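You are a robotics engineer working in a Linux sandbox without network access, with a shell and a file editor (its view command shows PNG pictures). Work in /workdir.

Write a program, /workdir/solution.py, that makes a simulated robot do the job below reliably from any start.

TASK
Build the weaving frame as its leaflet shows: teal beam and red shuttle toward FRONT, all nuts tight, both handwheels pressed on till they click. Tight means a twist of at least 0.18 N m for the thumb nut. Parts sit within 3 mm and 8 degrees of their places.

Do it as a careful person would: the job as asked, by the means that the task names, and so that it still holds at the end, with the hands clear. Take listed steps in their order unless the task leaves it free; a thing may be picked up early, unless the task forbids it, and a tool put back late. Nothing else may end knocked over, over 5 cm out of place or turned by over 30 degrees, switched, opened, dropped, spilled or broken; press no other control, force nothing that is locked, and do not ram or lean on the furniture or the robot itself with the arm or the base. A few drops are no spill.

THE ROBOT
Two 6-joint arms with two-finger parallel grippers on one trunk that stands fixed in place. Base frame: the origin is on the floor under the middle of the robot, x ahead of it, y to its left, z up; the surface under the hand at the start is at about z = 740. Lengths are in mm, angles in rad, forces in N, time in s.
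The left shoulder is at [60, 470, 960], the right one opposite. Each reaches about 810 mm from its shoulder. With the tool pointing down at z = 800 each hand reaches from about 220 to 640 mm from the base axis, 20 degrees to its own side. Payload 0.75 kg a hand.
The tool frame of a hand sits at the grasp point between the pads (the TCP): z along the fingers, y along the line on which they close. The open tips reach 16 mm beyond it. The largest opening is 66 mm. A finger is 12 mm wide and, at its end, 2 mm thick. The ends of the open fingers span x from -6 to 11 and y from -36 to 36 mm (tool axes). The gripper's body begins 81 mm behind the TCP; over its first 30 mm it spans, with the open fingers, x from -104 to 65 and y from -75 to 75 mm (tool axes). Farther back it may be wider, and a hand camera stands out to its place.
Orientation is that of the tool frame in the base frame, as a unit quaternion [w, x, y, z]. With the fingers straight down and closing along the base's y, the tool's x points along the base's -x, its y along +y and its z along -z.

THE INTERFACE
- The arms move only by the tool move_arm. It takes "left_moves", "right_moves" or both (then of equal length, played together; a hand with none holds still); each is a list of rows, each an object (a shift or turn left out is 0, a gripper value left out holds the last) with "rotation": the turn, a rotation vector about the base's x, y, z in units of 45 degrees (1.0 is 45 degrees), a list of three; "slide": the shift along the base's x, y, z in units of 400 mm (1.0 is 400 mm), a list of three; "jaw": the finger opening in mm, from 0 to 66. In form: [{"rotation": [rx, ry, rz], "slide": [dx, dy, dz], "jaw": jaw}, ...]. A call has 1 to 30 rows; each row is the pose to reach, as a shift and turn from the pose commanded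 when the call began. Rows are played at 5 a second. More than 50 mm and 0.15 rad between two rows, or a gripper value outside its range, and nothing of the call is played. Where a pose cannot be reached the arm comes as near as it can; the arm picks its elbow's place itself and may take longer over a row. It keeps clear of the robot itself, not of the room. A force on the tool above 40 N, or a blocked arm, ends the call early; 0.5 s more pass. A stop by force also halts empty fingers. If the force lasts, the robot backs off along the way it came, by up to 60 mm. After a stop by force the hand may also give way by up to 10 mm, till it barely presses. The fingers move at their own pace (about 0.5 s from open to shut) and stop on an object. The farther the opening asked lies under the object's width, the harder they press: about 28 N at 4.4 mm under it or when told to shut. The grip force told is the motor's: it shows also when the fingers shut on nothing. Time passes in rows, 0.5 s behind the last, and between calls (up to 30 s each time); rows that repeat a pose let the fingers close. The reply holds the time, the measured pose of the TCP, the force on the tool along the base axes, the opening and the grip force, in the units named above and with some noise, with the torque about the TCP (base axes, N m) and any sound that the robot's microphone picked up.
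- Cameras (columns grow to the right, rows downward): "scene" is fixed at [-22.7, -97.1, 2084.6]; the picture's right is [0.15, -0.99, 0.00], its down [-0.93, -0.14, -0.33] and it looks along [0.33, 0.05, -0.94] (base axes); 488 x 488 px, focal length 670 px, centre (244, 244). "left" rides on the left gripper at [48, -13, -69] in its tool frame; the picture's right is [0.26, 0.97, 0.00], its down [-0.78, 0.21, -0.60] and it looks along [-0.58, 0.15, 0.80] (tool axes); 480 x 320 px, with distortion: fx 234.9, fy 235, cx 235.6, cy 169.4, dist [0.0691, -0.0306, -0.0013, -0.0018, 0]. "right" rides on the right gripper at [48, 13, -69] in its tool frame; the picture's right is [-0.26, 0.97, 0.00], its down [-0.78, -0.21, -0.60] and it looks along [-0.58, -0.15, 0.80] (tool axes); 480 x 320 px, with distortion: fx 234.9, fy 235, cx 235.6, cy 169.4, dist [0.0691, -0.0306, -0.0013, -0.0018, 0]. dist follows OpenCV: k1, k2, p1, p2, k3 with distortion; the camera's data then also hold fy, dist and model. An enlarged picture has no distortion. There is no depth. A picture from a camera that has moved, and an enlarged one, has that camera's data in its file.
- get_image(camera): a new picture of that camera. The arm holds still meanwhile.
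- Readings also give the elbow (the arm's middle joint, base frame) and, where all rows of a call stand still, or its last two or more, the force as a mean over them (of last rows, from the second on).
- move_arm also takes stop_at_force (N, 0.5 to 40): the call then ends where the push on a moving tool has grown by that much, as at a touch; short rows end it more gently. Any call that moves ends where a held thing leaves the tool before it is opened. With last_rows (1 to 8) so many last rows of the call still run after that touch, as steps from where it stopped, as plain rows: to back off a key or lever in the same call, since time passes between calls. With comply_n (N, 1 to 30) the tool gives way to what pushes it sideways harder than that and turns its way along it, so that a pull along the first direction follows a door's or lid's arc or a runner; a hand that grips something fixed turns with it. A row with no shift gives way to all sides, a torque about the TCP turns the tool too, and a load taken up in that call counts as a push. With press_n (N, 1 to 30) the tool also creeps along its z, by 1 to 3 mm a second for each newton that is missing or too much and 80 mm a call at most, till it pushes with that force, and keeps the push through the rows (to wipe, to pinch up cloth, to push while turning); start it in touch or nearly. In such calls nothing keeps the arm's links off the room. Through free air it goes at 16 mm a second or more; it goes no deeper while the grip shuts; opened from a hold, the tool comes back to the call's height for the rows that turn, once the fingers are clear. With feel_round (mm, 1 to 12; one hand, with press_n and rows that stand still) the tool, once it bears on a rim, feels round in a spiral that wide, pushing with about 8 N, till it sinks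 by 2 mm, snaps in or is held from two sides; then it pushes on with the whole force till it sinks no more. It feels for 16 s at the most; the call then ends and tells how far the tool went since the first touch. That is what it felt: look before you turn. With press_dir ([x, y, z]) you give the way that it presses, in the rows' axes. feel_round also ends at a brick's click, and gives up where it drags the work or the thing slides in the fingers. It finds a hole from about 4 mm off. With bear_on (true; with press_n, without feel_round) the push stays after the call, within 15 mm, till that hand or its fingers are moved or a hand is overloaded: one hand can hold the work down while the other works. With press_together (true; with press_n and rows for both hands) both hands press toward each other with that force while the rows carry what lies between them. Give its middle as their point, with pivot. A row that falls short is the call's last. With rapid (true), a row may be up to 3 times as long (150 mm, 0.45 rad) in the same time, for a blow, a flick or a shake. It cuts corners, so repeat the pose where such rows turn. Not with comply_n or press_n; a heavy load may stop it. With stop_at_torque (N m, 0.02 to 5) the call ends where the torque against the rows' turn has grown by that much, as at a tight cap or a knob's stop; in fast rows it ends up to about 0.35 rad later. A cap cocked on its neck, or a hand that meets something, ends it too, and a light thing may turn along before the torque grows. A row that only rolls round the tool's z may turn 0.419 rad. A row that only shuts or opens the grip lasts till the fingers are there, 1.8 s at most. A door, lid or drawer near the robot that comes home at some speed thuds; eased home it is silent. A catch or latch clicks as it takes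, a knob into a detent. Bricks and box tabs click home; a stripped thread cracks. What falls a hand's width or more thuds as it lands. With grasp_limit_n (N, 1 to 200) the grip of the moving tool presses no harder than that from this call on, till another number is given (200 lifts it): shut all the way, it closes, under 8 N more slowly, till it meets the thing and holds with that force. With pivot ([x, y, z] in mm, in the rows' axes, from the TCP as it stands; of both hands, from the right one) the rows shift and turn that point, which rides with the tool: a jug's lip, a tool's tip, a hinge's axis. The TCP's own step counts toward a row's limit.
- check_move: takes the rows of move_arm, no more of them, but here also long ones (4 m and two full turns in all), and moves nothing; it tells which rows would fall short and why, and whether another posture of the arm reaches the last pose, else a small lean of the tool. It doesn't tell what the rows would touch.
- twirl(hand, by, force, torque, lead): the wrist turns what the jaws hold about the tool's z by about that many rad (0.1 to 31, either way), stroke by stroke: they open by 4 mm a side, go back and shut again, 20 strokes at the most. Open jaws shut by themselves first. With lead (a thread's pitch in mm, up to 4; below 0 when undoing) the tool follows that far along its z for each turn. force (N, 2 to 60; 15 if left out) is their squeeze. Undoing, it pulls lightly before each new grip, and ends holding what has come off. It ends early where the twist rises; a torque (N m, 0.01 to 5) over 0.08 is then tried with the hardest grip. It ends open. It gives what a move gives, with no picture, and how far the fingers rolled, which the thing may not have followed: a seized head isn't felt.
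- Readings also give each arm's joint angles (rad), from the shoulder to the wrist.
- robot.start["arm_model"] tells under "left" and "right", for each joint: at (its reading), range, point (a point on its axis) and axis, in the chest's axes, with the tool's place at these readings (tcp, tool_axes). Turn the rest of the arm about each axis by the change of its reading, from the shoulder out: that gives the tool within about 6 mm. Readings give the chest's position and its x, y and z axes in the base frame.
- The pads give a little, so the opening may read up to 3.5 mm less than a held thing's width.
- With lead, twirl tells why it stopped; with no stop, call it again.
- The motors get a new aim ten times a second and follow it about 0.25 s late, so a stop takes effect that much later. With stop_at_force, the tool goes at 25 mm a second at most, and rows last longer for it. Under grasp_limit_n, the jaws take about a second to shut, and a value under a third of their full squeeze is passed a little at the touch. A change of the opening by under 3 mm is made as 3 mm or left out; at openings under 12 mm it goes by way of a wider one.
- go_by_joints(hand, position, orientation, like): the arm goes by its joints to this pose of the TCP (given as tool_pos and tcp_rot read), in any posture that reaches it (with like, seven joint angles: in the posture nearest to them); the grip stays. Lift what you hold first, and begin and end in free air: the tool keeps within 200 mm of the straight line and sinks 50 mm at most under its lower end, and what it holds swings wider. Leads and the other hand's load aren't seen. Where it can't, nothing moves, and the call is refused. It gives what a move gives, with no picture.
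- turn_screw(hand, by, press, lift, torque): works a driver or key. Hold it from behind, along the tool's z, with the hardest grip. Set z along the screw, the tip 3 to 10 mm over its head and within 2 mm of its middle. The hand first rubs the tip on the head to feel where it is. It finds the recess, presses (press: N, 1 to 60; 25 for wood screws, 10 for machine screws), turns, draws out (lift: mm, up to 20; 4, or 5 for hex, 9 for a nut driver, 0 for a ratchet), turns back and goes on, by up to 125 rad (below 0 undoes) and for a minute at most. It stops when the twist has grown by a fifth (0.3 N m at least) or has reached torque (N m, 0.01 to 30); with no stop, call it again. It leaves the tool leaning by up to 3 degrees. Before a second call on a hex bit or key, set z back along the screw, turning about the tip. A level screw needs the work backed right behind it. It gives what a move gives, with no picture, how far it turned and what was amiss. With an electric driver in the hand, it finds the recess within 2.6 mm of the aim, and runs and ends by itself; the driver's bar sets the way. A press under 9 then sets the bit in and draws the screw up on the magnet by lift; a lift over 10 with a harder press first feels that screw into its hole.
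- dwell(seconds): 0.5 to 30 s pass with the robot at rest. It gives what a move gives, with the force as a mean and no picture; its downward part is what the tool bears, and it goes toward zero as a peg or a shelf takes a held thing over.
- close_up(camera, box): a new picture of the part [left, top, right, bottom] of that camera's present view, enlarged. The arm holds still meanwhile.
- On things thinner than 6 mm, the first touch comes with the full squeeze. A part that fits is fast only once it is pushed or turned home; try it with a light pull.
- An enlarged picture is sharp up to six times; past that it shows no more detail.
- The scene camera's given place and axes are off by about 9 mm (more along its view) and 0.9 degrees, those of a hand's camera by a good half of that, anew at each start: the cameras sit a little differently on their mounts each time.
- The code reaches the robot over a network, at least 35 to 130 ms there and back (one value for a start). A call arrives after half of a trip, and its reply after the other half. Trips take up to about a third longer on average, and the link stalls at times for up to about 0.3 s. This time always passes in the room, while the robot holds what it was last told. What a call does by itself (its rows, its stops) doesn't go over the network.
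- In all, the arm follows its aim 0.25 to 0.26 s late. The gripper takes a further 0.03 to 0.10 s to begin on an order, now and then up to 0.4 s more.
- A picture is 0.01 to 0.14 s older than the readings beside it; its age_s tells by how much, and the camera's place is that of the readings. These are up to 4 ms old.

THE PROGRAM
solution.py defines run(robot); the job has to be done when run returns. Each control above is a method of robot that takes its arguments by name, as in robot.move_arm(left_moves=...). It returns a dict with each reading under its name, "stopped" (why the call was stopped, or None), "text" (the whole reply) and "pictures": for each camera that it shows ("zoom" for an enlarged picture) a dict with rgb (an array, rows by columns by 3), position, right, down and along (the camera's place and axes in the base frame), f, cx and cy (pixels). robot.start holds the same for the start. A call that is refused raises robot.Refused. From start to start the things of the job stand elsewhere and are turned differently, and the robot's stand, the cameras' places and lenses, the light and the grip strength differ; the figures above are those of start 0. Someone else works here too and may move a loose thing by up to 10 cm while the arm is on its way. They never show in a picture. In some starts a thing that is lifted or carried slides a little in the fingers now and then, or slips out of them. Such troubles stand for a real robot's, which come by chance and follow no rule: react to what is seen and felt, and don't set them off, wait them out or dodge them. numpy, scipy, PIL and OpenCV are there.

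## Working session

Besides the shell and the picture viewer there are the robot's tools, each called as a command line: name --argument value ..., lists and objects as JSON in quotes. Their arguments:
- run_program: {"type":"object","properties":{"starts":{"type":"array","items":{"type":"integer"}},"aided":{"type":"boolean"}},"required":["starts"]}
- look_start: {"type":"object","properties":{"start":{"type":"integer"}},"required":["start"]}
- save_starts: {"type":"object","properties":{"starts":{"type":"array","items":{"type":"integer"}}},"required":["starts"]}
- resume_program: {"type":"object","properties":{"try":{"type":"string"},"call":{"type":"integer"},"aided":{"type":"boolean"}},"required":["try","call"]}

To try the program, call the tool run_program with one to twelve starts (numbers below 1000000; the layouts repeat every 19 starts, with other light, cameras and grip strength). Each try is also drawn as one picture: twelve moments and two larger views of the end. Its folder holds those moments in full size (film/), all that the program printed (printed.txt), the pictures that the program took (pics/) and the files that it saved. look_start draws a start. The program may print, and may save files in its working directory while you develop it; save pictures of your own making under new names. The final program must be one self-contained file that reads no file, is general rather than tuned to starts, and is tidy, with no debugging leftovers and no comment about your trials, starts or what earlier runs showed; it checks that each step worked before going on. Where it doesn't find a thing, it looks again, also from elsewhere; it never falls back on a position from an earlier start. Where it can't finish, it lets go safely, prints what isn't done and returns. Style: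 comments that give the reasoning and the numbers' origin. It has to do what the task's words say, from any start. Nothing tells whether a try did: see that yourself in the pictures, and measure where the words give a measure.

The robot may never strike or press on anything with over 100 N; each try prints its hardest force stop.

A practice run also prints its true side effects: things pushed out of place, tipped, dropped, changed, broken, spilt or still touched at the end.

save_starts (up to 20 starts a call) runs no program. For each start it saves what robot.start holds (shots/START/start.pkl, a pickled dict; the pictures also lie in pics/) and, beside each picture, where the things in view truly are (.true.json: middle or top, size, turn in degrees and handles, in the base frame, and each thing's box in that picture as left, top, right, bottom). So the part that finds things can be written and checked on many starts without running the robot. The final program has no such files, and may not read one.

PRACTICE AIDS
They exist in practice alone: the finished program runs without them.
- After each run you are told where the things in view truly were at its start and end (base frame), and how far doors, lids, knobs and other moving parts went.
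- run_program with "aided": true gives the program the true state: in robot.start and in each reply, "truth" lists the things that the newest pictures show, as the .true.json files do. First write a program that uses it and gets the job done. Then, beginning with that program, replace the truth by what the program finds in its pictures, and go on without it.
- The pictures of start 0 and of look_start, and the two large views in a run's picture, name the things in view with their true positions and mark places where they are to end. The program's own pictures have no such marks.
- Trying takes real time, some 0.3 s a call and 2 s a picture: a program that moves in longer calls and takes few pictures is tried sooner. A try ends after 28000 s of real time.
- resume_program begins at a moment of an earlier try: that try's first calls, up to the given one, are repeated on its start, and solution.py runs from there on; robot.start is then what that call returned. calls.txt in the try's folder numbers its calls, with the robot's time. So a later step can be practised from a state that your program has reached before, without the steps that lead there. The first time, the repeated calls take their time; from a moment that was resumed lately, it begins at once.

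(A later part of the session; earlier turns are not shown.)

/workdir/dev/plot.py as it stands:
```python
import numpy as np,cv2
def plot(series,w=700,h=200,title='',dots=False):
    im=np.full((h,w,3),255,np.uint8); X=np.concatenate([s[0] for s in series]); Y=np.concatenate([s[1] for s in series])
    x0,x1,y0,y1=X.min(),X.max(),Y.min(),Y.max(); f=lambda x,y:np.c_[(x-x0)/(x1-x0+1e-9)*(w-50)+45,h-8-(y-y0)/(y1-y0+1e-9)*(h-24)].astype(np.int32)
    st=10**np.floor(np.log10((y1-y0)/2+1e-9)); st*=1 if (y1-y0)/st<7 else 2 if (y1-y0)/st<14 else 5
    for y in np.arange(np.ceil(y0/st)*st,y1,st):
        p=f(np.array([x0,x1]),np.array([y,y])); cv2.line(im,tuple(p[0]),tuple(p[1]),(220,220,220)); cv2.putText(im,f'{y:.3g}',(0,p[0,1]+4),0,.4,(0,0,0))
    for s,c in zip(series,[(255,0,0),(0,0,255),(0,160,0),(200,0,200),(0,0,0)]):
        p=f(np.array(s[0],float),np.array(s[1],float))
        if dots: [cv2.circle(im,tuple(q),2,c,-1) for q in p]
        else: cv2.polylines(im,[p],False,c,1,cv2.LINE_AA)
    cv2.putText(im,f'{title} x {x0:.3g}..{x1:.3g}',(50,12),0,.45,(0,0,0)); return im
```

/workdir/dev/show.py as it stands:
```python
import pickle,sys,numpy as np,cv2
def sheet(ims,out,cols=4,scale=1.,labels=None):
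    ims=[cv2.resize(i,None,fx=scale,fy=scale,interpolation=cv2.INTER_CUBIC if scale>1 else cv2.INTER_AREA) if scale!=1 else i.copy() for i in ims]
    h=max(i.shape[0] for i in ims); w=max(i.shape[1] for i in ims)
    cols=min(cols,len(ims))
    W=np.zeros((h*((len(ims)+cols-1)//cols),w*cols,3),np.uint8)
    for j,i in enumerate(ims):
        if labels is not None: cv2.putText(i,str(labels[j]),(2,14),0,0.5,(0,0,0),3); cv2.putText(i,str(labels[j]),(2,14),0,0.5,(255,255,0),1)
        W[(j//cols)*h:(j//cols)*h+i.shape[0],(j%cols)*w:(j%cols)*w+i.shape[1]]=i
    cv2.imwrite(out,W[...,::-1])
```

```bash
cd /workdir && cat src/f_*.py src/g_*.py
```

```text
# ======================================================================================
# Keeping clear: a height map of all that stands about, and points that outline a hand.
# ======================================================================================

def skin(solid, spacing):
    """Points all over a convex solid's edges and on lines between its corners."""
    corners = solid.corners
    pairs = solid.ends if len(corners) > 12 else itertools.combinations(corners, 2)
    points = np.concatenate([np.linspace(a, b, 2 + int(np.linalg.norm(b - a) / spacing))
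                             for a, b in pairs])
    points = points[(points @ solid.normals.T - solid.offsets).max(1) > -0.5]
    _, first = np.unique(np.rint(points / (0.6 * spacing)), axis=0, return_index=True)
    return np.r_[corners, points[first]] if len(corners) <= 12 else points[first]


def skin_of(solids, spacing):
    return np.concatenate([skin(solid, spacing) for solid in solids])


# The gripper behind the fingers: rail and motor, an idle camera on a bracket, the camera in
# use (13 mm to either side) and the wrist, in the tool frame.
BODY = Shape([box(both(32), both(75), (-112, -81), "finger"),
              box(both(32), both(40), (-205, -112), "finger"),
              box((-116, -32), both(24), (-145, -95), "finger"),
              box((32, 67), both(32), (-95, -66), "finger")])
BODY_SKIN = skin_of(BODY.solids, 16)
FINGER_SKIN = np.r_[skin(Solid(FINGER, "finger"), 5), skin(Solid(KNUCKLE, "finger"), 10),
                    skin(box(both(20), (4, 30), (-81, -56), "finger"), 14)]
SKINS = {name: skin_of([s for s in shape.solids if s.material != MATERIALS.index("hole")], 8)
         for name, shape in SHAPES.items() if name not in ("mat", "table")}


def finger_points(*openings):
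    return np.concatenate([(FINGER_SKIN + (0, opening / 2, 0)) * (1, side, 1)
                           for opening in openings for side in (-1, 1)])


CUPBOARD = (-65.0, -435.0)  # the near corner of its tall part, with 25 mm to spare


class Heights:
    """The highest point of anything over each 1.5 mm cell, spread by a few margins."""

    CELL, LOW, SIZE = 1.5, np.array([-330.0, -540.0]), (500, 800)
    MARGINS = (0.8, 2.0, 3.5, 6.0, 12.0)

    def __init__(self, stand, placed):
        """stand: the robot's pose. placed: (shape, pose) pairs."""
        x, y = np.meshgrid(*[low + np.arange(n) * self.CELL
                             for low, n in zip(self.LOW, self.SIZE)], indexing="ij")
        # The leaflet leans back from 30 mm behind the mat; a cloth lies off its left end.
        self.top = np.where(np.abs(y) < 235, np.clip(1.35 * (x - 205), TABLE_Z, 260), TABLE_Z)
        self.top = np.maximum(self.top, np.clip(y - 430, TABLE_Z, 45)).astype(np.float32)
        # A cupboard stands by the table's right end, and the arms' plate before its front.
        self.top[y < CUPBOARD[1]] = 60
        ahead = (x - stand[0, 3]) * stand[0, 0] + (y - stand[1, 3]) * stand[1, 0]
        self.top[(y < CUPBOARD[1]) & (x > CUPBOARD[0]) & (ahead > 335)] = 2000
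        self.top[ahead < 195] = 90
        for shape, T in placed:
            for solid in shape.solids:
                self._add(carry(T, solid.corners))
        self.spread = {}

    def _add(self, corners):
        cells = (corners[:, 1::-1] - self.LOW[::-1]) / self.CELL
        low = np.maximum(np.floor(cells.min(0)).astype(int) - 1, 0)
        high = np.maximum(np.ceil(cells.max(0)).astype(int) + 2, 0)
        patch = self.top[low[1]:high[1], low[0]:high[0]]
        if patch.size:
            mask = np.zeros(patch.shape, np.uint8)
            hull = cv2.convexHull(np.rint((cells - low) * 16).astype(np.int32))
            cv2.fillConvexPoly(mask, hull, 1, cv2.LINE_8, 4)
            np.maximum(patch, corners[:, 2].max(), out=patch, where=mask > 0)

    def ceiling(self, margin):
        if margin not in self.spread:
            size = 2 * int(margin / self.CELL) + 1
            disc = cv2.getStructuringElement(cv2.MORPH_ELLIPSE, (size, size))
            self.spread[margin] = cv2.dilate(self.top, disc) + margin / 2
        return self.spread[margin]

    def under(self, points, margin):
        cells = np.rint((points[..., :2] - self.LOW) / self.CELL).astype(int)
        return self.ceiling(margin)[cells[..., 0].clip(0, self.SIZE[0] - 1),
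                                    cells[..., 1].clip(0, self.SIZE[1] - 1)]

    def clear(self, poses, points, margin):
        """Whether the points, riding with each of these poses, stay that far off."""
        clear = np.ones(len(poses), bool)
        # Every fifth point weeds out most poses at a fifth of the cost.
        for some in (points[::5], points):
            T = poses[clear]
            moved = some @ T[:, :3, :3].swapaxes(1, 2) + T[:, None, :3, 3]
            clear[clear] = (moved[..., 2] >= self.under(moved, margin)).all(1)
        return clear

    def room(self, poses, points):
        """The widest margin that the points keep at each pose; 0 where they would touch."""
        room, alive = np.zeros(len(poses)), np.arange(len(poses))
        for margin in self.MARGINS:
            alive = alive[self.clear(poses[alive], points, margin)]
            room[alive] = margin
        return room

# ======================================================================================
# Searching the pictures for a part: its colour tells where to try, its edges decide.
# ======================================================================================

UPRIGHT, ON_SIDE, ON_OTHER_SIDE, UPSIDE_DOWN = (spin(EX, a * np.pi / 2) for a in (0, 1, -1, 2))
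FLAT_DOWN = [UPRIGHT, spin(EY, np.pi / 2), spin(EY, -np.pi / 2)]
# For each kind: how many there are, the colour to look for, and the ways it can lie.
KINDS = {
    "base": (1, "board", [UPRIGHT]),
    "side": (2, "wood", [UPRIGHT, ON_SIDE]),
    "teal beam": (1, "teal", [UPRIGHT]),
    "cream beam": (1, "cream", [UPRIGHT]),
    "heddle": (1, "wood", FLAT_DOWN[:2]),
    "shuttle": (1, "red", FLAT_DOWN[:2]),
    "shed stick": (1, "walnut", FLAT_DOWN[:2]),
    "wheel": (2, "black", [UPRIGHT, ON_SIDE, ON_OTHER_SIDE]),
    "nut": (4, "brass", [UPRIGHT, UPSIDE_DOWN, ON_SIDE]),
    "cap": (4, "walnut", [UPRIGHT, ON_SIDE, ON_OTHER_SIDE, UPSIDE_DOWN]),
}
# The places that the mat's rack and cradles have for parts; they are tried first.
HOLDERS = {"shuttle": [(-75, -245, 16.7)], "shed stick": [(-28, -245, 16.6)],
           "teal beam": [(27, -245, 22)], "cream beam": [(93, -245, 22)],
           "heddle": [(148, -245, 11.6)], "wheel": [(-134, -150, 23.4), (-134, -220, 23.4)]}
HALF_TURN = spin(EZ, np.pi)
MAT_TOP = Shape([box(both(MAT_HALF[0] - 6), both(MAT_HALF[1] - 6), (-1, 0), "mat")])


def doubt_of(across, up, tilt, yaw):
    """A pose's covariance from its spreads in mm and degrees."""
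    return np.diag(np.array([across, across, up, tilt * DEG, tilt * DEG, yaw * DEG]) ** 2)


def covered(view, stage):
    """The pixels that these things take up, and a little more."""
    mask = np.zeros(view.rgb.shape[:2], np.uint8)
    for thing, T in stage:
        for solid in thing.shape.solids[thing.name in ("mat", "table"):]:
            corners = carry(T, solid.corners)
            if view.depth(corners).min() < 20:
                corners = carry(T, np.linspace(*solid.ends.swapaxes(0, 1), 30).reshape(-1, 3))
            corners = corners[view.depth(corners) >= 20]
            if len(corners):
                pixels = np.rint(view.project(corners)).astype(np.int32)
                cv2.fillConvexPoly(mask, cv2.convexHull(pixels), 1)
    return cv2.dilate(mask, np.ones((3, 3))) > 0


def looks_like(view, material):
    """For each pixel, from 0 to 1, whether it has that material's colour."""
    k = MATERIALS.index(material)
    rgb = cv2.GaussianBlur(view.rgb, (0, 0), 0.8)
    tone, table = chroma(rgb), CHROMAS[MATERIALS.index("table")]
    off = np.linalg.norm(tone - CHROMAS[k], axis=2) / TONE_SPREAD[k]
    if material == "walnut":  # the table is as dark where it is shaded, but yellower
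        off += 6 * ((tone - CHROMAS[k]) @ unit(table - CHROMAS[k]) / 0.27 - 0.15).clip(0)
    # Brightness counts against the mat's: shade takes much away, a gleam adds little.
    light = np.log(rgb.mean(2) + LOG_FLOOR) - BRIGHTNESS[k]
    if view.blue.mean() > 0.02:
        light -= np.log(np.median(rgb[view.blue].mean(1)) + LOG_FLOOR) - BRIGHTNESS[0]
    off = np.hypot(off, np.maximum(light - 0.25, -0.7 - light).clip(0) / 0.12)
    return (1 / (1 + (off / 2) ** 4) * ~view.blue).astype(np.float32)


def lay(name, T, heights):
    """The part at that place, tipped and lowered till it lies as low as it can."""
    shape = SHAPES[name]
    T, middle = T @ pose(shape.middle), shape.middle
    tips = np.arange(-27, 28, 3) * DEG if name == "cap" else [0]
    trials = np.array([nudge(T, np.r_[0, 0, 0, a, b, 0]) @ pose(-middle)
                       for a, b in itertools.product(tips, repeat=2)])
    points = SKINS[name] @ trials[:, :3, :3].swapaxes(1, 2) + trials[:, None, :3, 3]
    lifts = (heights.under(points, 0.0) - points[..., 2]).max(1)
    tipped = np.linalg.norm(gap(trials, T)[:, 3:], axis=1)
    best = np.argmin(lifts + 4 * tipped)
    return shift(z=lifts[best]) @ trials[best]


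def likely_places(name, views, things, heights, count):
    """Poses at which the part would account for colour not accounted for."""
    _, material, rests = KINDS[name]
    shape, cell = SHAPES[name], 3.0
    # The yellow cloth, off the mat's left end, would pass for brass.
    low, high = (-220.0, -400.0), (220.0, 400.0 if name == "nut" else 460.0)
    votes = []
    for view in views:
        taken = covered(view, view.stage(things))
        # Over the mat, anything that is not blue is worth a try.
        over_mat = covered(view, [(Thing("mat's top", MAT_TOP), pose())]) & ~view.blue
        vote = np.maximum(2 * looks_like(view, material) - 1, 1.4 * over_mat - 1)
        votes.append(np.dstack([vote * ~taken, ~taken]))
    coloured = np.concatenate([s.corners for s in shape.solids
                               if s.material == MATERIALS.index(material)])
    places = []
    for rest, ground in itertools.product(rests, (4, TABLE_Z + 2) if name == "cap" else (2,)):
        corners = carry(rest, coloured - shape.middle)
        level = (corners[:, 2].max() + corners[:, 2].min()) / 2 - carry(
            rest, shape.corners - shape.middle)[:, 2].min()
        total = 0
        for view, vote in zip(views, votes):
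            laid, seen = from_above(view, level + ground, low, high, cell, vote.astype(np.float32))
            total = total + laid * seen[..., None]
        evidence = (total[..., 0] / (total[..., 1] + 0.7)).astype(np.float32)
        size = int(np.abs(corners).max() * 1.5 / cell) + 5
        scores, yaws = [], np.arange(0, 180, np.clip(400 / shape.radius, 4, 15)) * DEG
        for yaw in yaws:
            inside = np.zeros((2 * size + 1,) * 2, np.uint8)
            cells = carry(spin(EZ, yaw), corners)[:, 1::-1] / cell + size
            cv2.fillConvexPoly(inside, cv2.convexHull(np.rint(cells).astype(np.int32)), 1)
            around = cv2.dilate(inside, np.ones((9, 9))) - cv2.dilate(inside, np.ones((3, 3)))
            kernel = inside / inside.sum() - 0.5 * around / around.sum()
            scores.append(cv2.filter2D(evidence, -1, kernel.astype(np.float32)))
        best, yaw_at = np.max(scores, 0), yaws[np.argmax(scores, 0)]
        for _ in range(count):
            i, j = np.unravel_index(best.argmax(), best.shape)
            if best[i, j] < 0.3:
                break
            for half in (pose(), HALF_TURN):
                T = flat(*(low + cell * np.array([i, j])), 0, yaw_at[i, j]) @ half @ rest
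                places.append(lay(name, T @ pose(-shape.middle), heights))
            cv2.circle(best, (int(j), int(i)), int(min(shape.radius, 35) / cell), -9, -1)
    return places


def best_views(thing, T, views, things, count):
    """The views that show most of a thing at that pose, the nearer the better."""
    points = carry(T, SKINS[thing.name][::1 + len(SKINS[thing.name]) // 60])
    worth = np.zeros(len(views))
    for k, view in enumerate(views):
        depth = view.depth(points)
        inside = view.holds(view.project(points), 3) & (depth > 20)
        if inside.any():
            stage = [(t, P) for t, P in view.stage(things) if t is not thing]
            met = cast(stage, view.T[:3, 3], view.rays(view.project(points[inside])))[0]
            worth[k] = (met > depth[inside] - 3).sum() / len(points) / np.median(depth[inside])
    return [views[k] for k in np.argsort(-worth)[:count] if worth[k] > 0.25 * worth.max()]


def try_at(thing, T, views, things, rough=1.0):
    """Fits a part from a rough pose. Returns how well its edges show, and the pose."""
    views = best_views(thing, T, views, things, 4)
    if not views:
        return 0.0, T
    loose = thing.name == "cap"
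    spread = doubt_of(5 * rough, 4 if loose else 1.5, 12 if loose else 1.5, 8 * rough)
    turns = np.linspace(-1, 1, 7) * rough * 8 / thing.shape.radius
    middle = carry(T, thing.shape.middle) - T[:3, 3]
    search = np.array([np.r_[(x, y, 0) - np.cross(EZ * yaw, middle), 0, 0, yaw] for x, y, yaw in
                       itertools.product(*[np.linspace(-8, 8, 9) * rough] * 2, turns)])
    (T,), _, merit = fit([thing], views, things, spread, (10 * rough, 4.0, 2.5, 1.5), [T], search)
    return merit, T


ENOUGH = 0.5  # the agreement from which a part counts as seen; wrong poses reach about 0.4


def search(missing, views, things, stand):
    """Gives poses to as many of these parts, all of one kind, as the views show."""
    name, found = missing[0].name, []
    probe = Thing(name, SHAPES[name])
    for rough in (0, 1, 2):
        known = [t for t in things if t not in missing] + found
        if rough:
            heights = Heights(stand, [(t.shape, t.T) for t in known if t.holder is None])
            places = likely_places(name, views, known, heights, len(missing) - len(found) + rough)
        else:
            places = [pose(p) for p in HOLDERS.get(name, ())]
        tries = [try_at(probe, T, views, known, max(rough, 1)) for T in places]
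        # A second go, from where the first ended, catches parts that were only half met.
        tries += [try_at(probe, T, views, known) for merit, T in tries if 0.3 < merit < 0.75]
        for merit, probe.T in sorted(tries, key=lambda pair: -pair[0]):
            free = all(np.linalg.norm(probe.middle - t.middle) > 15 for t in known + found
                       if t.name not in ("mat", "table", "base"))
            if merit > ENOUGH and free and len(found) < len(missing):
                found.append(missing[len(found)])
                found[-1].T = probe.T
                found[-1].merit = merit  #DEV
        if len(found) == len(missing):
            break
    return found
```

```bash
cd /workdir && cat src/h_*.py src/i_*.py dev/devlog.py dev/v.py dev/core.py; cat dev/t24.py
```

```text
# ======================================================================================
# Moving an arm. Paths are lists of joint readings, one for each row of move_arm.
# ======================================================================================

# A joint stays put till its aim is this far off (measured by reversing each in turn).
SLACK = np.array([0.003, 0.011, 0.011, 0.006, 0.003, 0.006])
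# Limits with room for slack and zero errors; they also keep elbow and wrist from going
# straight, where the controller loses its way.
SAFE_LOW = np.array([-1.5, -1.5, 0.45, -2.0, 0.35, -2.98])
SAFE_HIGH = np.array([2.2, 1.19, 2.9, 2.0, 2.1, 2.98])
WIDEST = 66.0
WHOLE_PICTURE = [0, 0, 480, 320]
# In some postures an arm is a millimetre or two off its calibration.
POSTURE_DOUBT = np.diag([0.8 ** 2] * 3 + [0.002 ** 2] * 3)


class Trouble(Exception):
    """A step did not come out as it should."""


class Arm:
    def __init__(self, robot, name, stand):
        self.robot, self.name = robot, name
        self.side = 1 if name == "left" else -1
        self.model = Calibration(self.side, stand, nominal_mount(self.side))
        self.other = self.load = self.tint = None
        self.bias = pose()  # what the last picture added to the calibration, for moves near by
        self.read(robot.start)
        self.aim = self.q.copy()

    def read(self, reply):
        # The robot lists a dummy third joint.
        self.q = np.delete(np.array(reply[self.name + "_joint angles"], float), 2)
        self.opening = reply[self.name + "_width"]
        self.force = np.array(reply[self.name + "_ft_force"], float)

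    @property
    def tool(self):
        return self.bias @ self.model.tool(self.q)

    def reaches(self, poses):
        """How far inside its limits the nearest joint stays, for each pose."""
        q = self.model.joints(poses)
        _, elbow, wrist, _ = links(self.side, q)
        forearm = carry(self.model.stand(), np.linspace(elbow[..., :3, 3], wrist[..., :3, 3], 6))
        fouls = ((forearm[..., 0] > CUPBOARD[0] - 25) & (forearm[..., 1] < CUPBOARD[1] + 25)).any(0)
        return np.minimum(q - SAFE_LOW, SAFE_HIGH - q).min(-1) - fouls * 9

    def outline(self):
        """Points on the hand and its load, in the tool frame."""
        parts = [BODY_SKIN, finger_points(self.opening)]
        if self.load is not None:
            parts.append(carry(self.load.T, SKINS[self.load.name]))
        return np.concatenate(parts)

    def riders(self, tool):
        riders = [(Thing("fingers", fingers_shape(self.opening)), tool)]
        return riders + ([] if self.load is None else [(self.load, tool @ self.load.T)])

    def rows(self, path, jaw=None):
        """Rows for move_arm. Each joint is aimed ahead by its slack, the way it is going."""
        start = links(self.side, self.aim)[3]
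        lead, last, rows = np.clip(self.aim - self.q, -SLACK, SLACK), self.q, []
        for q in path:
            lead = np.clip(lead + SLACK * (q - last) / 0.0012, -SLACK, SLACK)
            self.aim, last = q + lead, q
            step = gap(start, links(self.side, self.aim)[3])
            rows.append({"slide": list(step[:3] / 400), "rotation": list(step[3:] / (np.pi / 4))})
            if jaw is not None:
                rows[-1]["jaw"] = float(np.clip(jaw, 0, WIDEST))
        return rows

    def note(self, reply):
        """Takes in a reply's readings for both arms."""
        for arm in (self, self.other):
            arm.read(reply)
            arm.aim = arm.q + np.clip(arm.aim - arm.q, -SLACK, SLACK)
        return reply

    def play(self, path, jaw=None, **options):
        """Runs a path, in as many calls as it takes, unless a call is stopped."""
        for first in range(0, len(path), 30):
            rows = self.rows(path[first:first + 30], jaw)
            reply = self.note(self.robot.move_arm(**{self.name + "_moves": rows}, **options))
            if reply["stopped"]:
                self.aim = self.q.copy()
                break
        return reply

    def paced(self, knots, pace):
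        """A path through joint knots, eased at both ends. pace: mm a row at the most; a turn
        of 0.1 rad counts as 36 mm, which keeps rows within 50 mm and 0.15 rad."""
        knots = np.array([self.q] + list(knots))
        fine = np.concatenate([np.linspace(a, b, 2 + int(np.abs(b - a).max() / 0.03))[1:]
                               for a, b in zip(knots, knots[1:])])
        fine = np.r_[[self.q], fine]
        tools = links(self.side, fine)[3]
        steps = gap(tools[:-1], tools[1:])
        lengths = np.maximum(np.linalg.norm(steps[:, :3], axis=1),
                             360 * np.linalg.norm(steps[:, 3:], axis=1)) + 1e-9
        way = np.r_[0, np.cumsum(lengths)]
        count = int(np.ceil(way[-1] / pace)) + 2 * (way[-1] > 12)
        speeds = np.minimum(np.minimum(np.arange(count) + 1, count - np.arange(count)) / 2.5, 1)
        marks = np.cumsum(speeds) / speeds.sum() * way[-1]
        return np.stack([np.interp(marks, way, column) for column in fine.T], 1)

    def straight(self, *poses):
        """Joint knots along straight lines through these tool poses."""
        knots = []
        for start, end in zip((self.tool,) + poses, poses):
            step = gap(start, end)
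            shares = np.linspace(0, 1, 2 + int(max(size_of(step)) / 8))[1:]
            knots += [nudge(start, step * share) for share in shares]
        return self.model.joints(inverse(self.bias) @ np.array(knots))

    def line(self, *poses, pace=20.0, **options):
        return self.play(self.paced(self.straight(*poses), pace), **options)

    def home_in(self, T, within=0.7, tries=4):
        """Corrects the pose till the readings put the tool that near. Returns the miss."""
        for _ in range(tries):
            far, turned = size_of(gap(self.tool, T))
            if far < within and turned < within / 2:
                break
            self.line(T)
        return size_of(gap(self.tool, T))[0]

    def grip(self, opening, **options):
        return self.play([self.q], jaw=opening, **options)

    def shoot(self, box=WHOLE_PICTURE):
        """An enlarged picture has no distortion, so even the whole view is taken as one."""
        return self.robot.close_up(camera=self.name, box=list(box))["pictures"]["zoom"]

    def look(self, picture=None):
        """A view from where the hand is, placed by the mat's grid where it shows. Every
        such view also improves the arm's calibration."""
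        picture = self.shoot() if picture is None else picture
        # The camera's given pose is finer than the joint readings, which are rounded.
        self.q = joints_for(self.side, camera_pose(picture) @ inverse(nominal_mount(self.side)))
        view = View(picture, self.model.camera(self.q), self.tint)
        self.tint, expected = view.tint, view.T
        spread = self.model.camera_doubt(self.q)
        doubt = None
        if np.trace(spread[3:, 3:]) < 0.012 ** 2:
            doubt = trace_grid(view, 25 * spread)
        if doubt is None and np.trace(spread[3:, 3:]) > 0.006 ** 2:
            view.T = guess_from_grid(view)
            doubt = trace_grid(view, np.diag([10.0 ** 2] * 3 + [0.05 ** 2] * 3))
            if doubt is not None and not self.model.poses:
                count_squares(view)
        miss = gap(expected, view.T)
        view.placed = doubt is not None and miss @ np.linalg.solve(spread + doubt, miss) < 120
        if view.placed:
            self.model.learn(self.q, view.T, doubt)
            expected = self.model.camera(self.q)
            share = POSTURE_DOUBT @ np.linalg.inv(POSTURE_DOUBT + doubt)
            self.bias = nudge(expected, share @ gap(expected, view.T)) @ inverse(expected)
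        view.T = self.bias @ self.model.camera(self.q)
        view.riders = self.riders(self.tool) + self.other.riders(self.other.tool)
        view.riders.append((Thing("body", BODY), self.other.tool))
        log('look', self.name, view.placed, np.round(miss * [1, 1, 1, 1e3, 1e3, 1e3], 1), doubt is not None and round(float(miss @ np.linalg.solve(spread + doubt, miss))), view=view)  #DEV
        return view

# ======================================================================================
# The bench: what is known of the room, getting about in it, and looking at things.
# ======================================================================================

DOWN = spin(EY, np.pi)  # the tool pointing down, its camera on the robot's side
REST = np.array([0.7, -0.62, 2.2, 0.0, 1.56, 0.7])  # folded beside the mat, hand high
MAT_OVER_FLOOR = 749.0  # the table's 740 and the mat's 9; the calibration refines it


class Bench:
    def __init__(self, robot):
        self.robot = robot
        mat = find_mat(robot.start["pictures"]["scene"], MAT_OVER_FLOOR)
        self.arms = [Arm(robot, name, inverse(mat)) for name in ("left", "right")]
        self.arms[0].other, self.arms[1].other = self.arms[::-1]
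        self.fixtures = [Thing(name, SHAPES[name], pose()) for name in ("mat", "table")]
        self.parts = [Thing(name, SHAPES[name]) for name, kind in KINDS.items()
                      for _ in range(kind[0])]
        self.base = self.parts[0]
        self.views = []

    @property
    def things(self):
        return self.fixtures + [part for part in self.parts if part.T is not None]

    def heights(self, without=(), more=()):
        placed = [(t.shape, t.T) for t in self.things
                  if t.holder is None and t not in without and t.name != "table"]
        if any(part.T is None for part in self.parts):  # then keep over the tallest of them
            placed.append((Shape([box(both(260), both(430), (0, 95), "wood")]), pose()))
        return Heights(self.arms[0].model.stand(), placed + list(more))

    def route(self, arm, goal, heights):
        """Joint knots to the goal that keep clear, by way of raised poses if need be."""
        points = arm.outline()

        def raised(q, lift):
            T = arm.model.tool(q)
            inward = unit((arm.model.stand() @ links(arm.side, q)[0] - T)[:3, 3] * (1, 1, 0))
            poses = np.array([pose(EZ * lift + inward * pull) @ T for pull in (0, 20, 50, 90)])
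            able = np.flatnonzero(arm.reaches(poses) > 0)
            return [arm.model.joints(poses[able[0]])] if lift and len(able) else []

        def along(knots):
            knots = [arm.q] + knots
            return arm.model.tool(np.concatenate([
                np.linspace(a, b, 2 + int(np.abs(b - a).max() / 0.015))
                for a, b in zip(knots, knots[1:])]))

        lifts = sorted(itertools.product((0, 25, 50, 90, 140), repeat=2), key=sum)
        for margin in (12.0, 6.0):
            for first, last in lifts:
                knots = raised(arm.q, first) + raised(goal, last) + [goal]
                poses = along(knots)
                # The ends may be tighter than the way between them.
                ends = np.minimum(*[np.linalg.norm(gap(poses, T)[:, :3], axis=1)
                                    for T in (poses[0], poses[-1])]) < 2 * margin
                if (heights.clear(poses[~ends], points, margin).all()
                        and heights.clear(poses[ends][1:], points, 0.8).all()):
                    return knots
        return None

    def travel(self, arm, goal, jaw=None):
        """Takes an arm to these joint readings through free air."""
        knots = self.route(arm, goal, self.heights())
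        if knots is None:
            raise Trouble(f"no free way for the {arm.name} arm")
        arm.bias = pose()
        reply = arm.play(arm.paced(knots, 36 if arm.load is None else 26), jaw)
        if reply["stopped"] or np.abs(arm.q - goal).max() > 0.08:
            log('travel', reply["text"][:300], arm.q - goal)  #DEV
            raise Trouble(f"the {arm.name} arm was held up on its way")

    def rest(self, arm):
        if np.abs(arm.q - REST).max() > 0.1:
            self.travel(arm, REST)

    def viewpoints(self, arm, target, distance, heading=None, lean=(0, 0)):
        """Joint readings that show a point ahead of the fingers, best first."""
        mount = arm.model.mount()
        spot = carry(mount, unit(np.array([0, -0.36, 1])) * distance)  # clear of the fingers
        out = unit((target - carry(arm.model.stand(), SHOULDER * (1, arm.side, 1))) * (1, 1, 0))
        choices = np.array(list(itertools.product(
            range(-180, 180, 15), range(-30, 61, 10), range(-30, 31, 15)))) * DEG
        tilts = Rotation.from_rotvec(choices[:, 1:2] * np.cross(out, EZ) + choices[:, 2:] * out)
        poses = hinge(2, choices[:, 0]) @ DOWN
        poses[:, :3, :3] = tilts.as_matrix() @ poses[:, :3, :3]
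        poses[:, :3, 3] = target - poses[:, :3, :3] @ spot
        q = arm.model.joints(poses)
        steepness = -unit(target - (poses @ mount)[:, :3, 3])[:, 2]
        cost = np.linalg.norm(choices[:, 1:] - np.array(lean) * DEG, axis=1) + 3 * (1 - steepness)
        cost += (0.15 * np.abs(q - arm.q).max(1) if heading is None
                 else 0.7 * np.abs(wrap(choices[:, 0] - heading * DEG)))
        good = np.flatnonzero((arm.reaches(poses) > 0.02) & (steepness > 0.45))
        good = good[np.argsort(cost[good])[:120]]
        return q[good[self.heights().clear(poses[good], arm.outline(), 12.0)]]

    def view_of(self, arm, target, distance, heading=None, lean=(0, 0)):
        """Goes and looks at a point. Returns None if this arm cannot get it in view."""
        for farther in (1.0, 1.25, 1.6):
            goals = self.viewpoints(arm, np.array(target, float), distance * farther, heading, lean)
            if len(goals):
                self.rest(arm.other)
                self.travel(arm, goals[0], WIDEST if arm.load is None else None)
                return self.look(arm)
        return None

    def look(self, arm):
        self.views.append(arm.look())
        return self.views[-1]

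    def calibrate(self, arm):
        """Finds the camera's seat and the arm's errors, and so surveys its half of the mat."""
        side = arm.side
        self.rest(arm.other)
        # The first view takes in a corner of the mat, which tells the bold squares apart.
        self.travel(arm, self.viewpoints(arm, np.array([-120, side * 290.0, 0]), 290, 0)[0])
        shots = []
        for opening in (22.0, 42.0, WIDEST):
            arm.grip(opening)
            shots.append((arm.shoot(), arm.opening))
        arm.model.first_mount, agrees = find_mount(side, shots)
        log('mount', arm.name, gap(nominal_mount(side), arm.model.first_mount) * [1, 1, 1, 1e3, 1e3, 1e3], agrees)  #DEV
        if not arm.look(shots[-1][0]).placed:
            for distance, heading in ((220, 0), (200, 30), (240, -30), (170, 0)):
                view = self.view_of(arm, (-125, side * 305, 0), distance, side * heading)
                if view is not None and self.views.pop().placed:
                    break
            else:
                raise Trouble(f"the {arm.name} hand's camera does not make out the mat's grid")
        # Headings and leans differ, so that each joint's error shows.
        for x, y, heading, lean in ((-110, 200, 0, (0, 0)), (-70, 320, 60, (-10, 15)),
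                                    (70, 320, 15, (0, -15)), (90, 200, -30, (10, 0)),
                                    (0, 200, -75, (20, 15)), (-120, 50, -30, (10, -15)),
                                    (60, 30, 0, (20, 0))):
            self.view_of(arm, (x, side * y, 0), 250, side * heading, (lean[0], side * lean[1]))

    def unfold(self):
        """From wherever they start, both arms go outward, level or rising, to their rests."""
        paths = [arm.paced(arm.straight(arm.model.tool(REST)), 36) for arm in self.arms]
        count = max(len(path) for path in paths)
        rows = {arm.name + "_moves": arm.rows(np.r_[path, [REST] * count][:count], WIDEST)
                for arm, path in zip(self.arms, paths)}
        self.arms[0].note(self.robot.move_arm(**rows))

    def nearest_arms(self, point):
        """The arms that have empty hands, the nearer one first."""
        shoulders = {arm: carry(arm.model.stand(), SHOULDER * (1, arm.side, 1)) for arm in self.arms}
        return sorted((arm for arm in self.arms if arm.load is None),
                      key=lambda arm: np.linalg.norm(shoulders[arm] - point))

    def look_at(self, point, distance, heading=None):
        for arm in self.nearest_arms(point):
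            view = self.view_of(arm, point, distance, heading)
            if view is not None:
                return view
        return None

    def find_all(self, views, near=None):
        """Finds the parts whose places are unknown. While some stay missing, it goes and
        looks where the views show least, first round the place where they last were."""
        spots = np.array(list(itertools.product(range(-180, 181, 30), range(-360, 421, 30), [0.0])))
        wanted = np.ones(len(spots))
        if near is not None:
            wanted += 8 * (np.linalg.norm((spots - near)[:, :2], axis=1) < 130)
        close = np.linalg.norm(spots[:, None] - spots, axis=2) < 75
        views, counted = list(views), 0
        for round_ in range(16):
            for name in KINDS:
                missing = [part for part in self.parts if part.name == name and part.T is None]
                if missing and views:
                    for part in search(missing, views, self.things, self.arms[0].model.stand()):
                        log('found', name, part.merit, part.middle.round(1), part.T[:3, 2], round(yaw_of(part.T) / DEG))  #DEV
            missing = [part.name for part in self.parts if part.T is None]
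            if not missing:
                return
            for view in views[counted:]:
                depth, pixels = view.depth(spots), view.project(spots)
                met = cast(view.stage(self.things), view.T[:3, 3], view.rays(pixels))[0]
                wanted[view.holds(pixels, 15) & (met > depth - 25) & (depth < 380)] *= 0.3
            counted = len(views)
            spot = np.argmax(close @ wanted)
            wanted[close[spot]] *= 0.5
            view = self.look_at(spots[spot], 230, (0, 50, -50)[round_ % 3])
            views += [view] * (view is not None)
        raise Trouble("not to be found: " + ", ".join(missing))

    def survey(self):
        self.unfold()
        for arm in self.arms:
            self.calibrate(arm)
        self.find_all(self.views)
import pickle as _pk, time as _tm, os as _os
np.set_printoptions(suppress=True,linewidth=200)
_LOGF=open('log.txt','w'); _T0=_tm.time(); _LOG=dict(n=0,calls=0,clock=0.,last=None)
def log(*a,view=None):
    if view is not None:
        _LOG['n']+=1; view.number=_LOG['n']; a=(f'#{view.number}',)+a
        _os.makedirs('views',exist_ok=True)
        b=_LOG.get('bench')
        _pk.dump(dict(rgb=cv2.imencode('.png',np.clip(np.rint(view.rgb/view.tint),0,255).astype(np.uint8))[1],tint=view.tint,f=view.f,centre=view.centre,T=view.T,
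          things=[(t.name,t.T) for t in b.things if t.holder is None] if b else [],
          riders=[(t.name,T,2*t.shape.solids[1].corners[0,1] if t.name=='fingers' else None) for t,T in view.riders]),open(f'views/{view.number:03d}.pkl','wb'))
    print(f'[{_LOG["calls"]} {_LOG["clock"]:.0f}s {_tm.time()-_T0:.0f}]',*[round(float(x),2) if isinstance(x,(float,np.floating)) else np.round(x,2) if isinstance(x,np.ndarray) else x for x in a],flush=True,file=_LOGF)
class _Counted:
    def __init__(s,r): s.r=r; s.start=r.start; s.Refused=r.Refused
    def __getattr__(s,k):
        def f(**kw):
            rep=getattr(s.r,k)(**kw); _LOG['calls']+=1; _LOG['clock']=rep.get('clock',_LOG['clock']); _LOG['last']=rep
            if rep.get('stopped') or 'ound' in rep['text'] or k=='twirl': log('   >>',k,repr(rep.get('stopped')),[l for l in rep['text'].splitlines() if not l.startswith(('left_','right_','chest','clock'))])
            return rep
        return f
def checkpoint(b):
    _os.makedirs('state',exist_ok=True)
    d=dict(calls=_LOG['calls'],parts=[{k:(v.name if k=='holder' and v else v) for k,v in p.__dict__.items() if k!='shape'} for p in b.parts],
      arms=[dict(model=a.model.__dict__,aim=a.aim,bias=a.bias,tint=a.tint,q=a.q) for a in b.arms],
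      extra={k:v for k,v in b.__dict__.items() if isinstance(v,(np.ndarray,int,float))})
    _pk.dump(d,open(f'state/{_LOG["calls"]}.pkl','wb')); log('CHECKPOINT',_LOG['calls'])
def restore(cls,robot,path):
    d=_pk.load(open(path,'rb')); robot.start['pictures']={'scene':None}
    g=globals(); old=g['find_mat']; g['find_mat']=lambda *a:pose((480,0,749)); b=cls(robot); g['find_mat']=old
    for a,s in zip(b.arms,d['arms']):
        a.model.__dict__.update(s['model']); a.aim,a.bias,a.tint,a.q=s['aim'],s['bias'],s['tint'],s['q']
    for p,s in zip(b.parts,d['parts']):
        p.__dict__.update(s)
        if p.holder: p.holder=[a for a in b.arms if a.name==p.holder][0]; p.holder.load=p
    b.__dict__.update(d['extra']); _LOG['calls']=d['calls']; _LOG['bench']=b
    return b
# usage: v.py run n n n ... [s=scale] [raw] : overlays of what the program believed when it took these views
from core import *
run=glob.glob('/workdir/runs/'+sys.argv[1]+'*')[0]; ns=[int(a) for a in sys.argv[2:] if a.isdigit()]
sc=([float(a[2:]) for a in sys.argv if a.startswith('s=')]+[1.5 if len(ns)<=4 else 1])[0]
ims=[]
for n in ns:
    v=load_view(f'{run}/views/{n:03d}.pkl'); g=min(2,110/np.median(v.rgb)) if np.median(v.rgb)<110 else 1
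    ims.append(cv2.resize(np.clip(v.rgb*g,0,255).astype(np.uint8),None,fx=sc,fy=sc,interpolation=cv2.INTER_CUBIC) if 'raw' in sys.argv else overlay(v,v.things,sc=sc,gain=g,only=list(KINDS)))
sheet(ims,'/workdir/pics/a.png',cols=max(1,int(1500/(480*sc))),labels=ns)
import sys,os,pickle,time,json,glob
sys.path.insert(0,'/workdir/dev')
for f in sorted(glob.glob('/workdir/src/*.py')): exec(compile(open(f).read(),f,'exec'))
np.set_printoptions(suppress=True,linewidth=200)
def log(*a,view=None): print(*[round(float(x),2) if isinstance(x,(float,np.floating)) else np.round(x,2) if isinstance(x,np.ndarray) else x for x in a])
from show import sheet
campose=camera_pose; VERBOSE=False
def load_view(path):
    d=pickle.load(open(path,'rb')); d['rgb']=cv2.imdecode(d['rgb'],1) if d['rgb'].ndim<3 else d['rgb']; v=View(dict(rgb=d['rgb'],f=d['f'],cx=d['centre'][0]+.5,cy=d['centre'][1]+.5),d['T'],d['tint'])
    v.riders=[(Thing(n,fingers_shape(w) if n=='fingers' else BODY if n=='body' else SHAPES[n],T),T) for n,T,w in d['riders']]; v.things=[Thing(n,SHAPES[n],T) for n,T in d.get('things',[])]; return v
def overlay(view,things,sc=2,only=None,gain=1):
    im=cv2.resize(np.clip(view.rgb*gain,0,255).astype(np.uint8),None,fx=sc,fy=sc,interpolation=cv2.INTER_CUBIC)
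    st=view.stage(things)
    for t,_ in st:
        if only and t.name not in only or t.name in('table','body'): continue
        e=Edges(view,st,t,1.5,spacing=4./sc)
        if not e.count: continue
        off,w=e.nearest(np.zeros(e.count),1.3)
        for (u,v),ww in zip(view.project(e.points),w):
            cv2.circle(im,(int(round(((u+.5)*sc-.5)*16)),int(round(((v+.5)*sc-.5)*16))),12,(0,255,0) if ww>.25 else (255,0,255),-1,cv2.LINE_AA,4)
    return im
from core import *
from plot import plot
def jac(side,q):
    T=links(side,q)[3]; return gap(T,links(side,q+1e-5*np.eye(6))[3]).T/1e-5
def fuse(side,q,p,r):
    T=pose(p,Rotation.from_quat(np.roll(r,-1)).as_matrix()); J=jac(side,q); W=np.diag([1/.05**2]*3+[1/.0006**2]*3)
    return q+np.linalg.solve(J.T@W@J+np.eye(6)/.0005**2,J.T@W@gap(links(side,q)[3],T))
def data(path):
  out=[]
  for D in pickle.load(open(path,'rb')):
    cmd=np.array([d[0] for d in D]); q=np.array([fuse(1,d[4],d[2],d[3]) for d in D]); t=np.array([d[1] for d in D])
    tau=np.array([jac(1,qq).T@np.r_[np.array(d[5])/1e3,d[6]] for qq,d in zip(q,D)]); out.append((t,cmd,q,tau))
  return out
if __name__=='__main__':
  ims=[]; O=data('/workdir/runs/014_start8/D.pkl')
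  for j in range(6):
    t,cmd,q,tau=O[0]
    ims.append(plot([(t,(cmd[:,j]-cmd[0,j])*1e3),(t,(q[:,j]-cmd[0,j])*1e3)],500,190,f'q{j}'))
    ims.append(plot([((cmd-q)[1:,j]*1e3,np.diff(q[:,j])*1e3) for t,cmd,q,tau in O],500,190,'dq vs u',True))
    ims.append(plot([((cmd-q)[:,j]*1e3,tau[:,j]) for t,cmd,q,tau in O],500,190,'tau vs u',True))
  sheet(ims,'/workdir/pics/a.png',cols=3)
```

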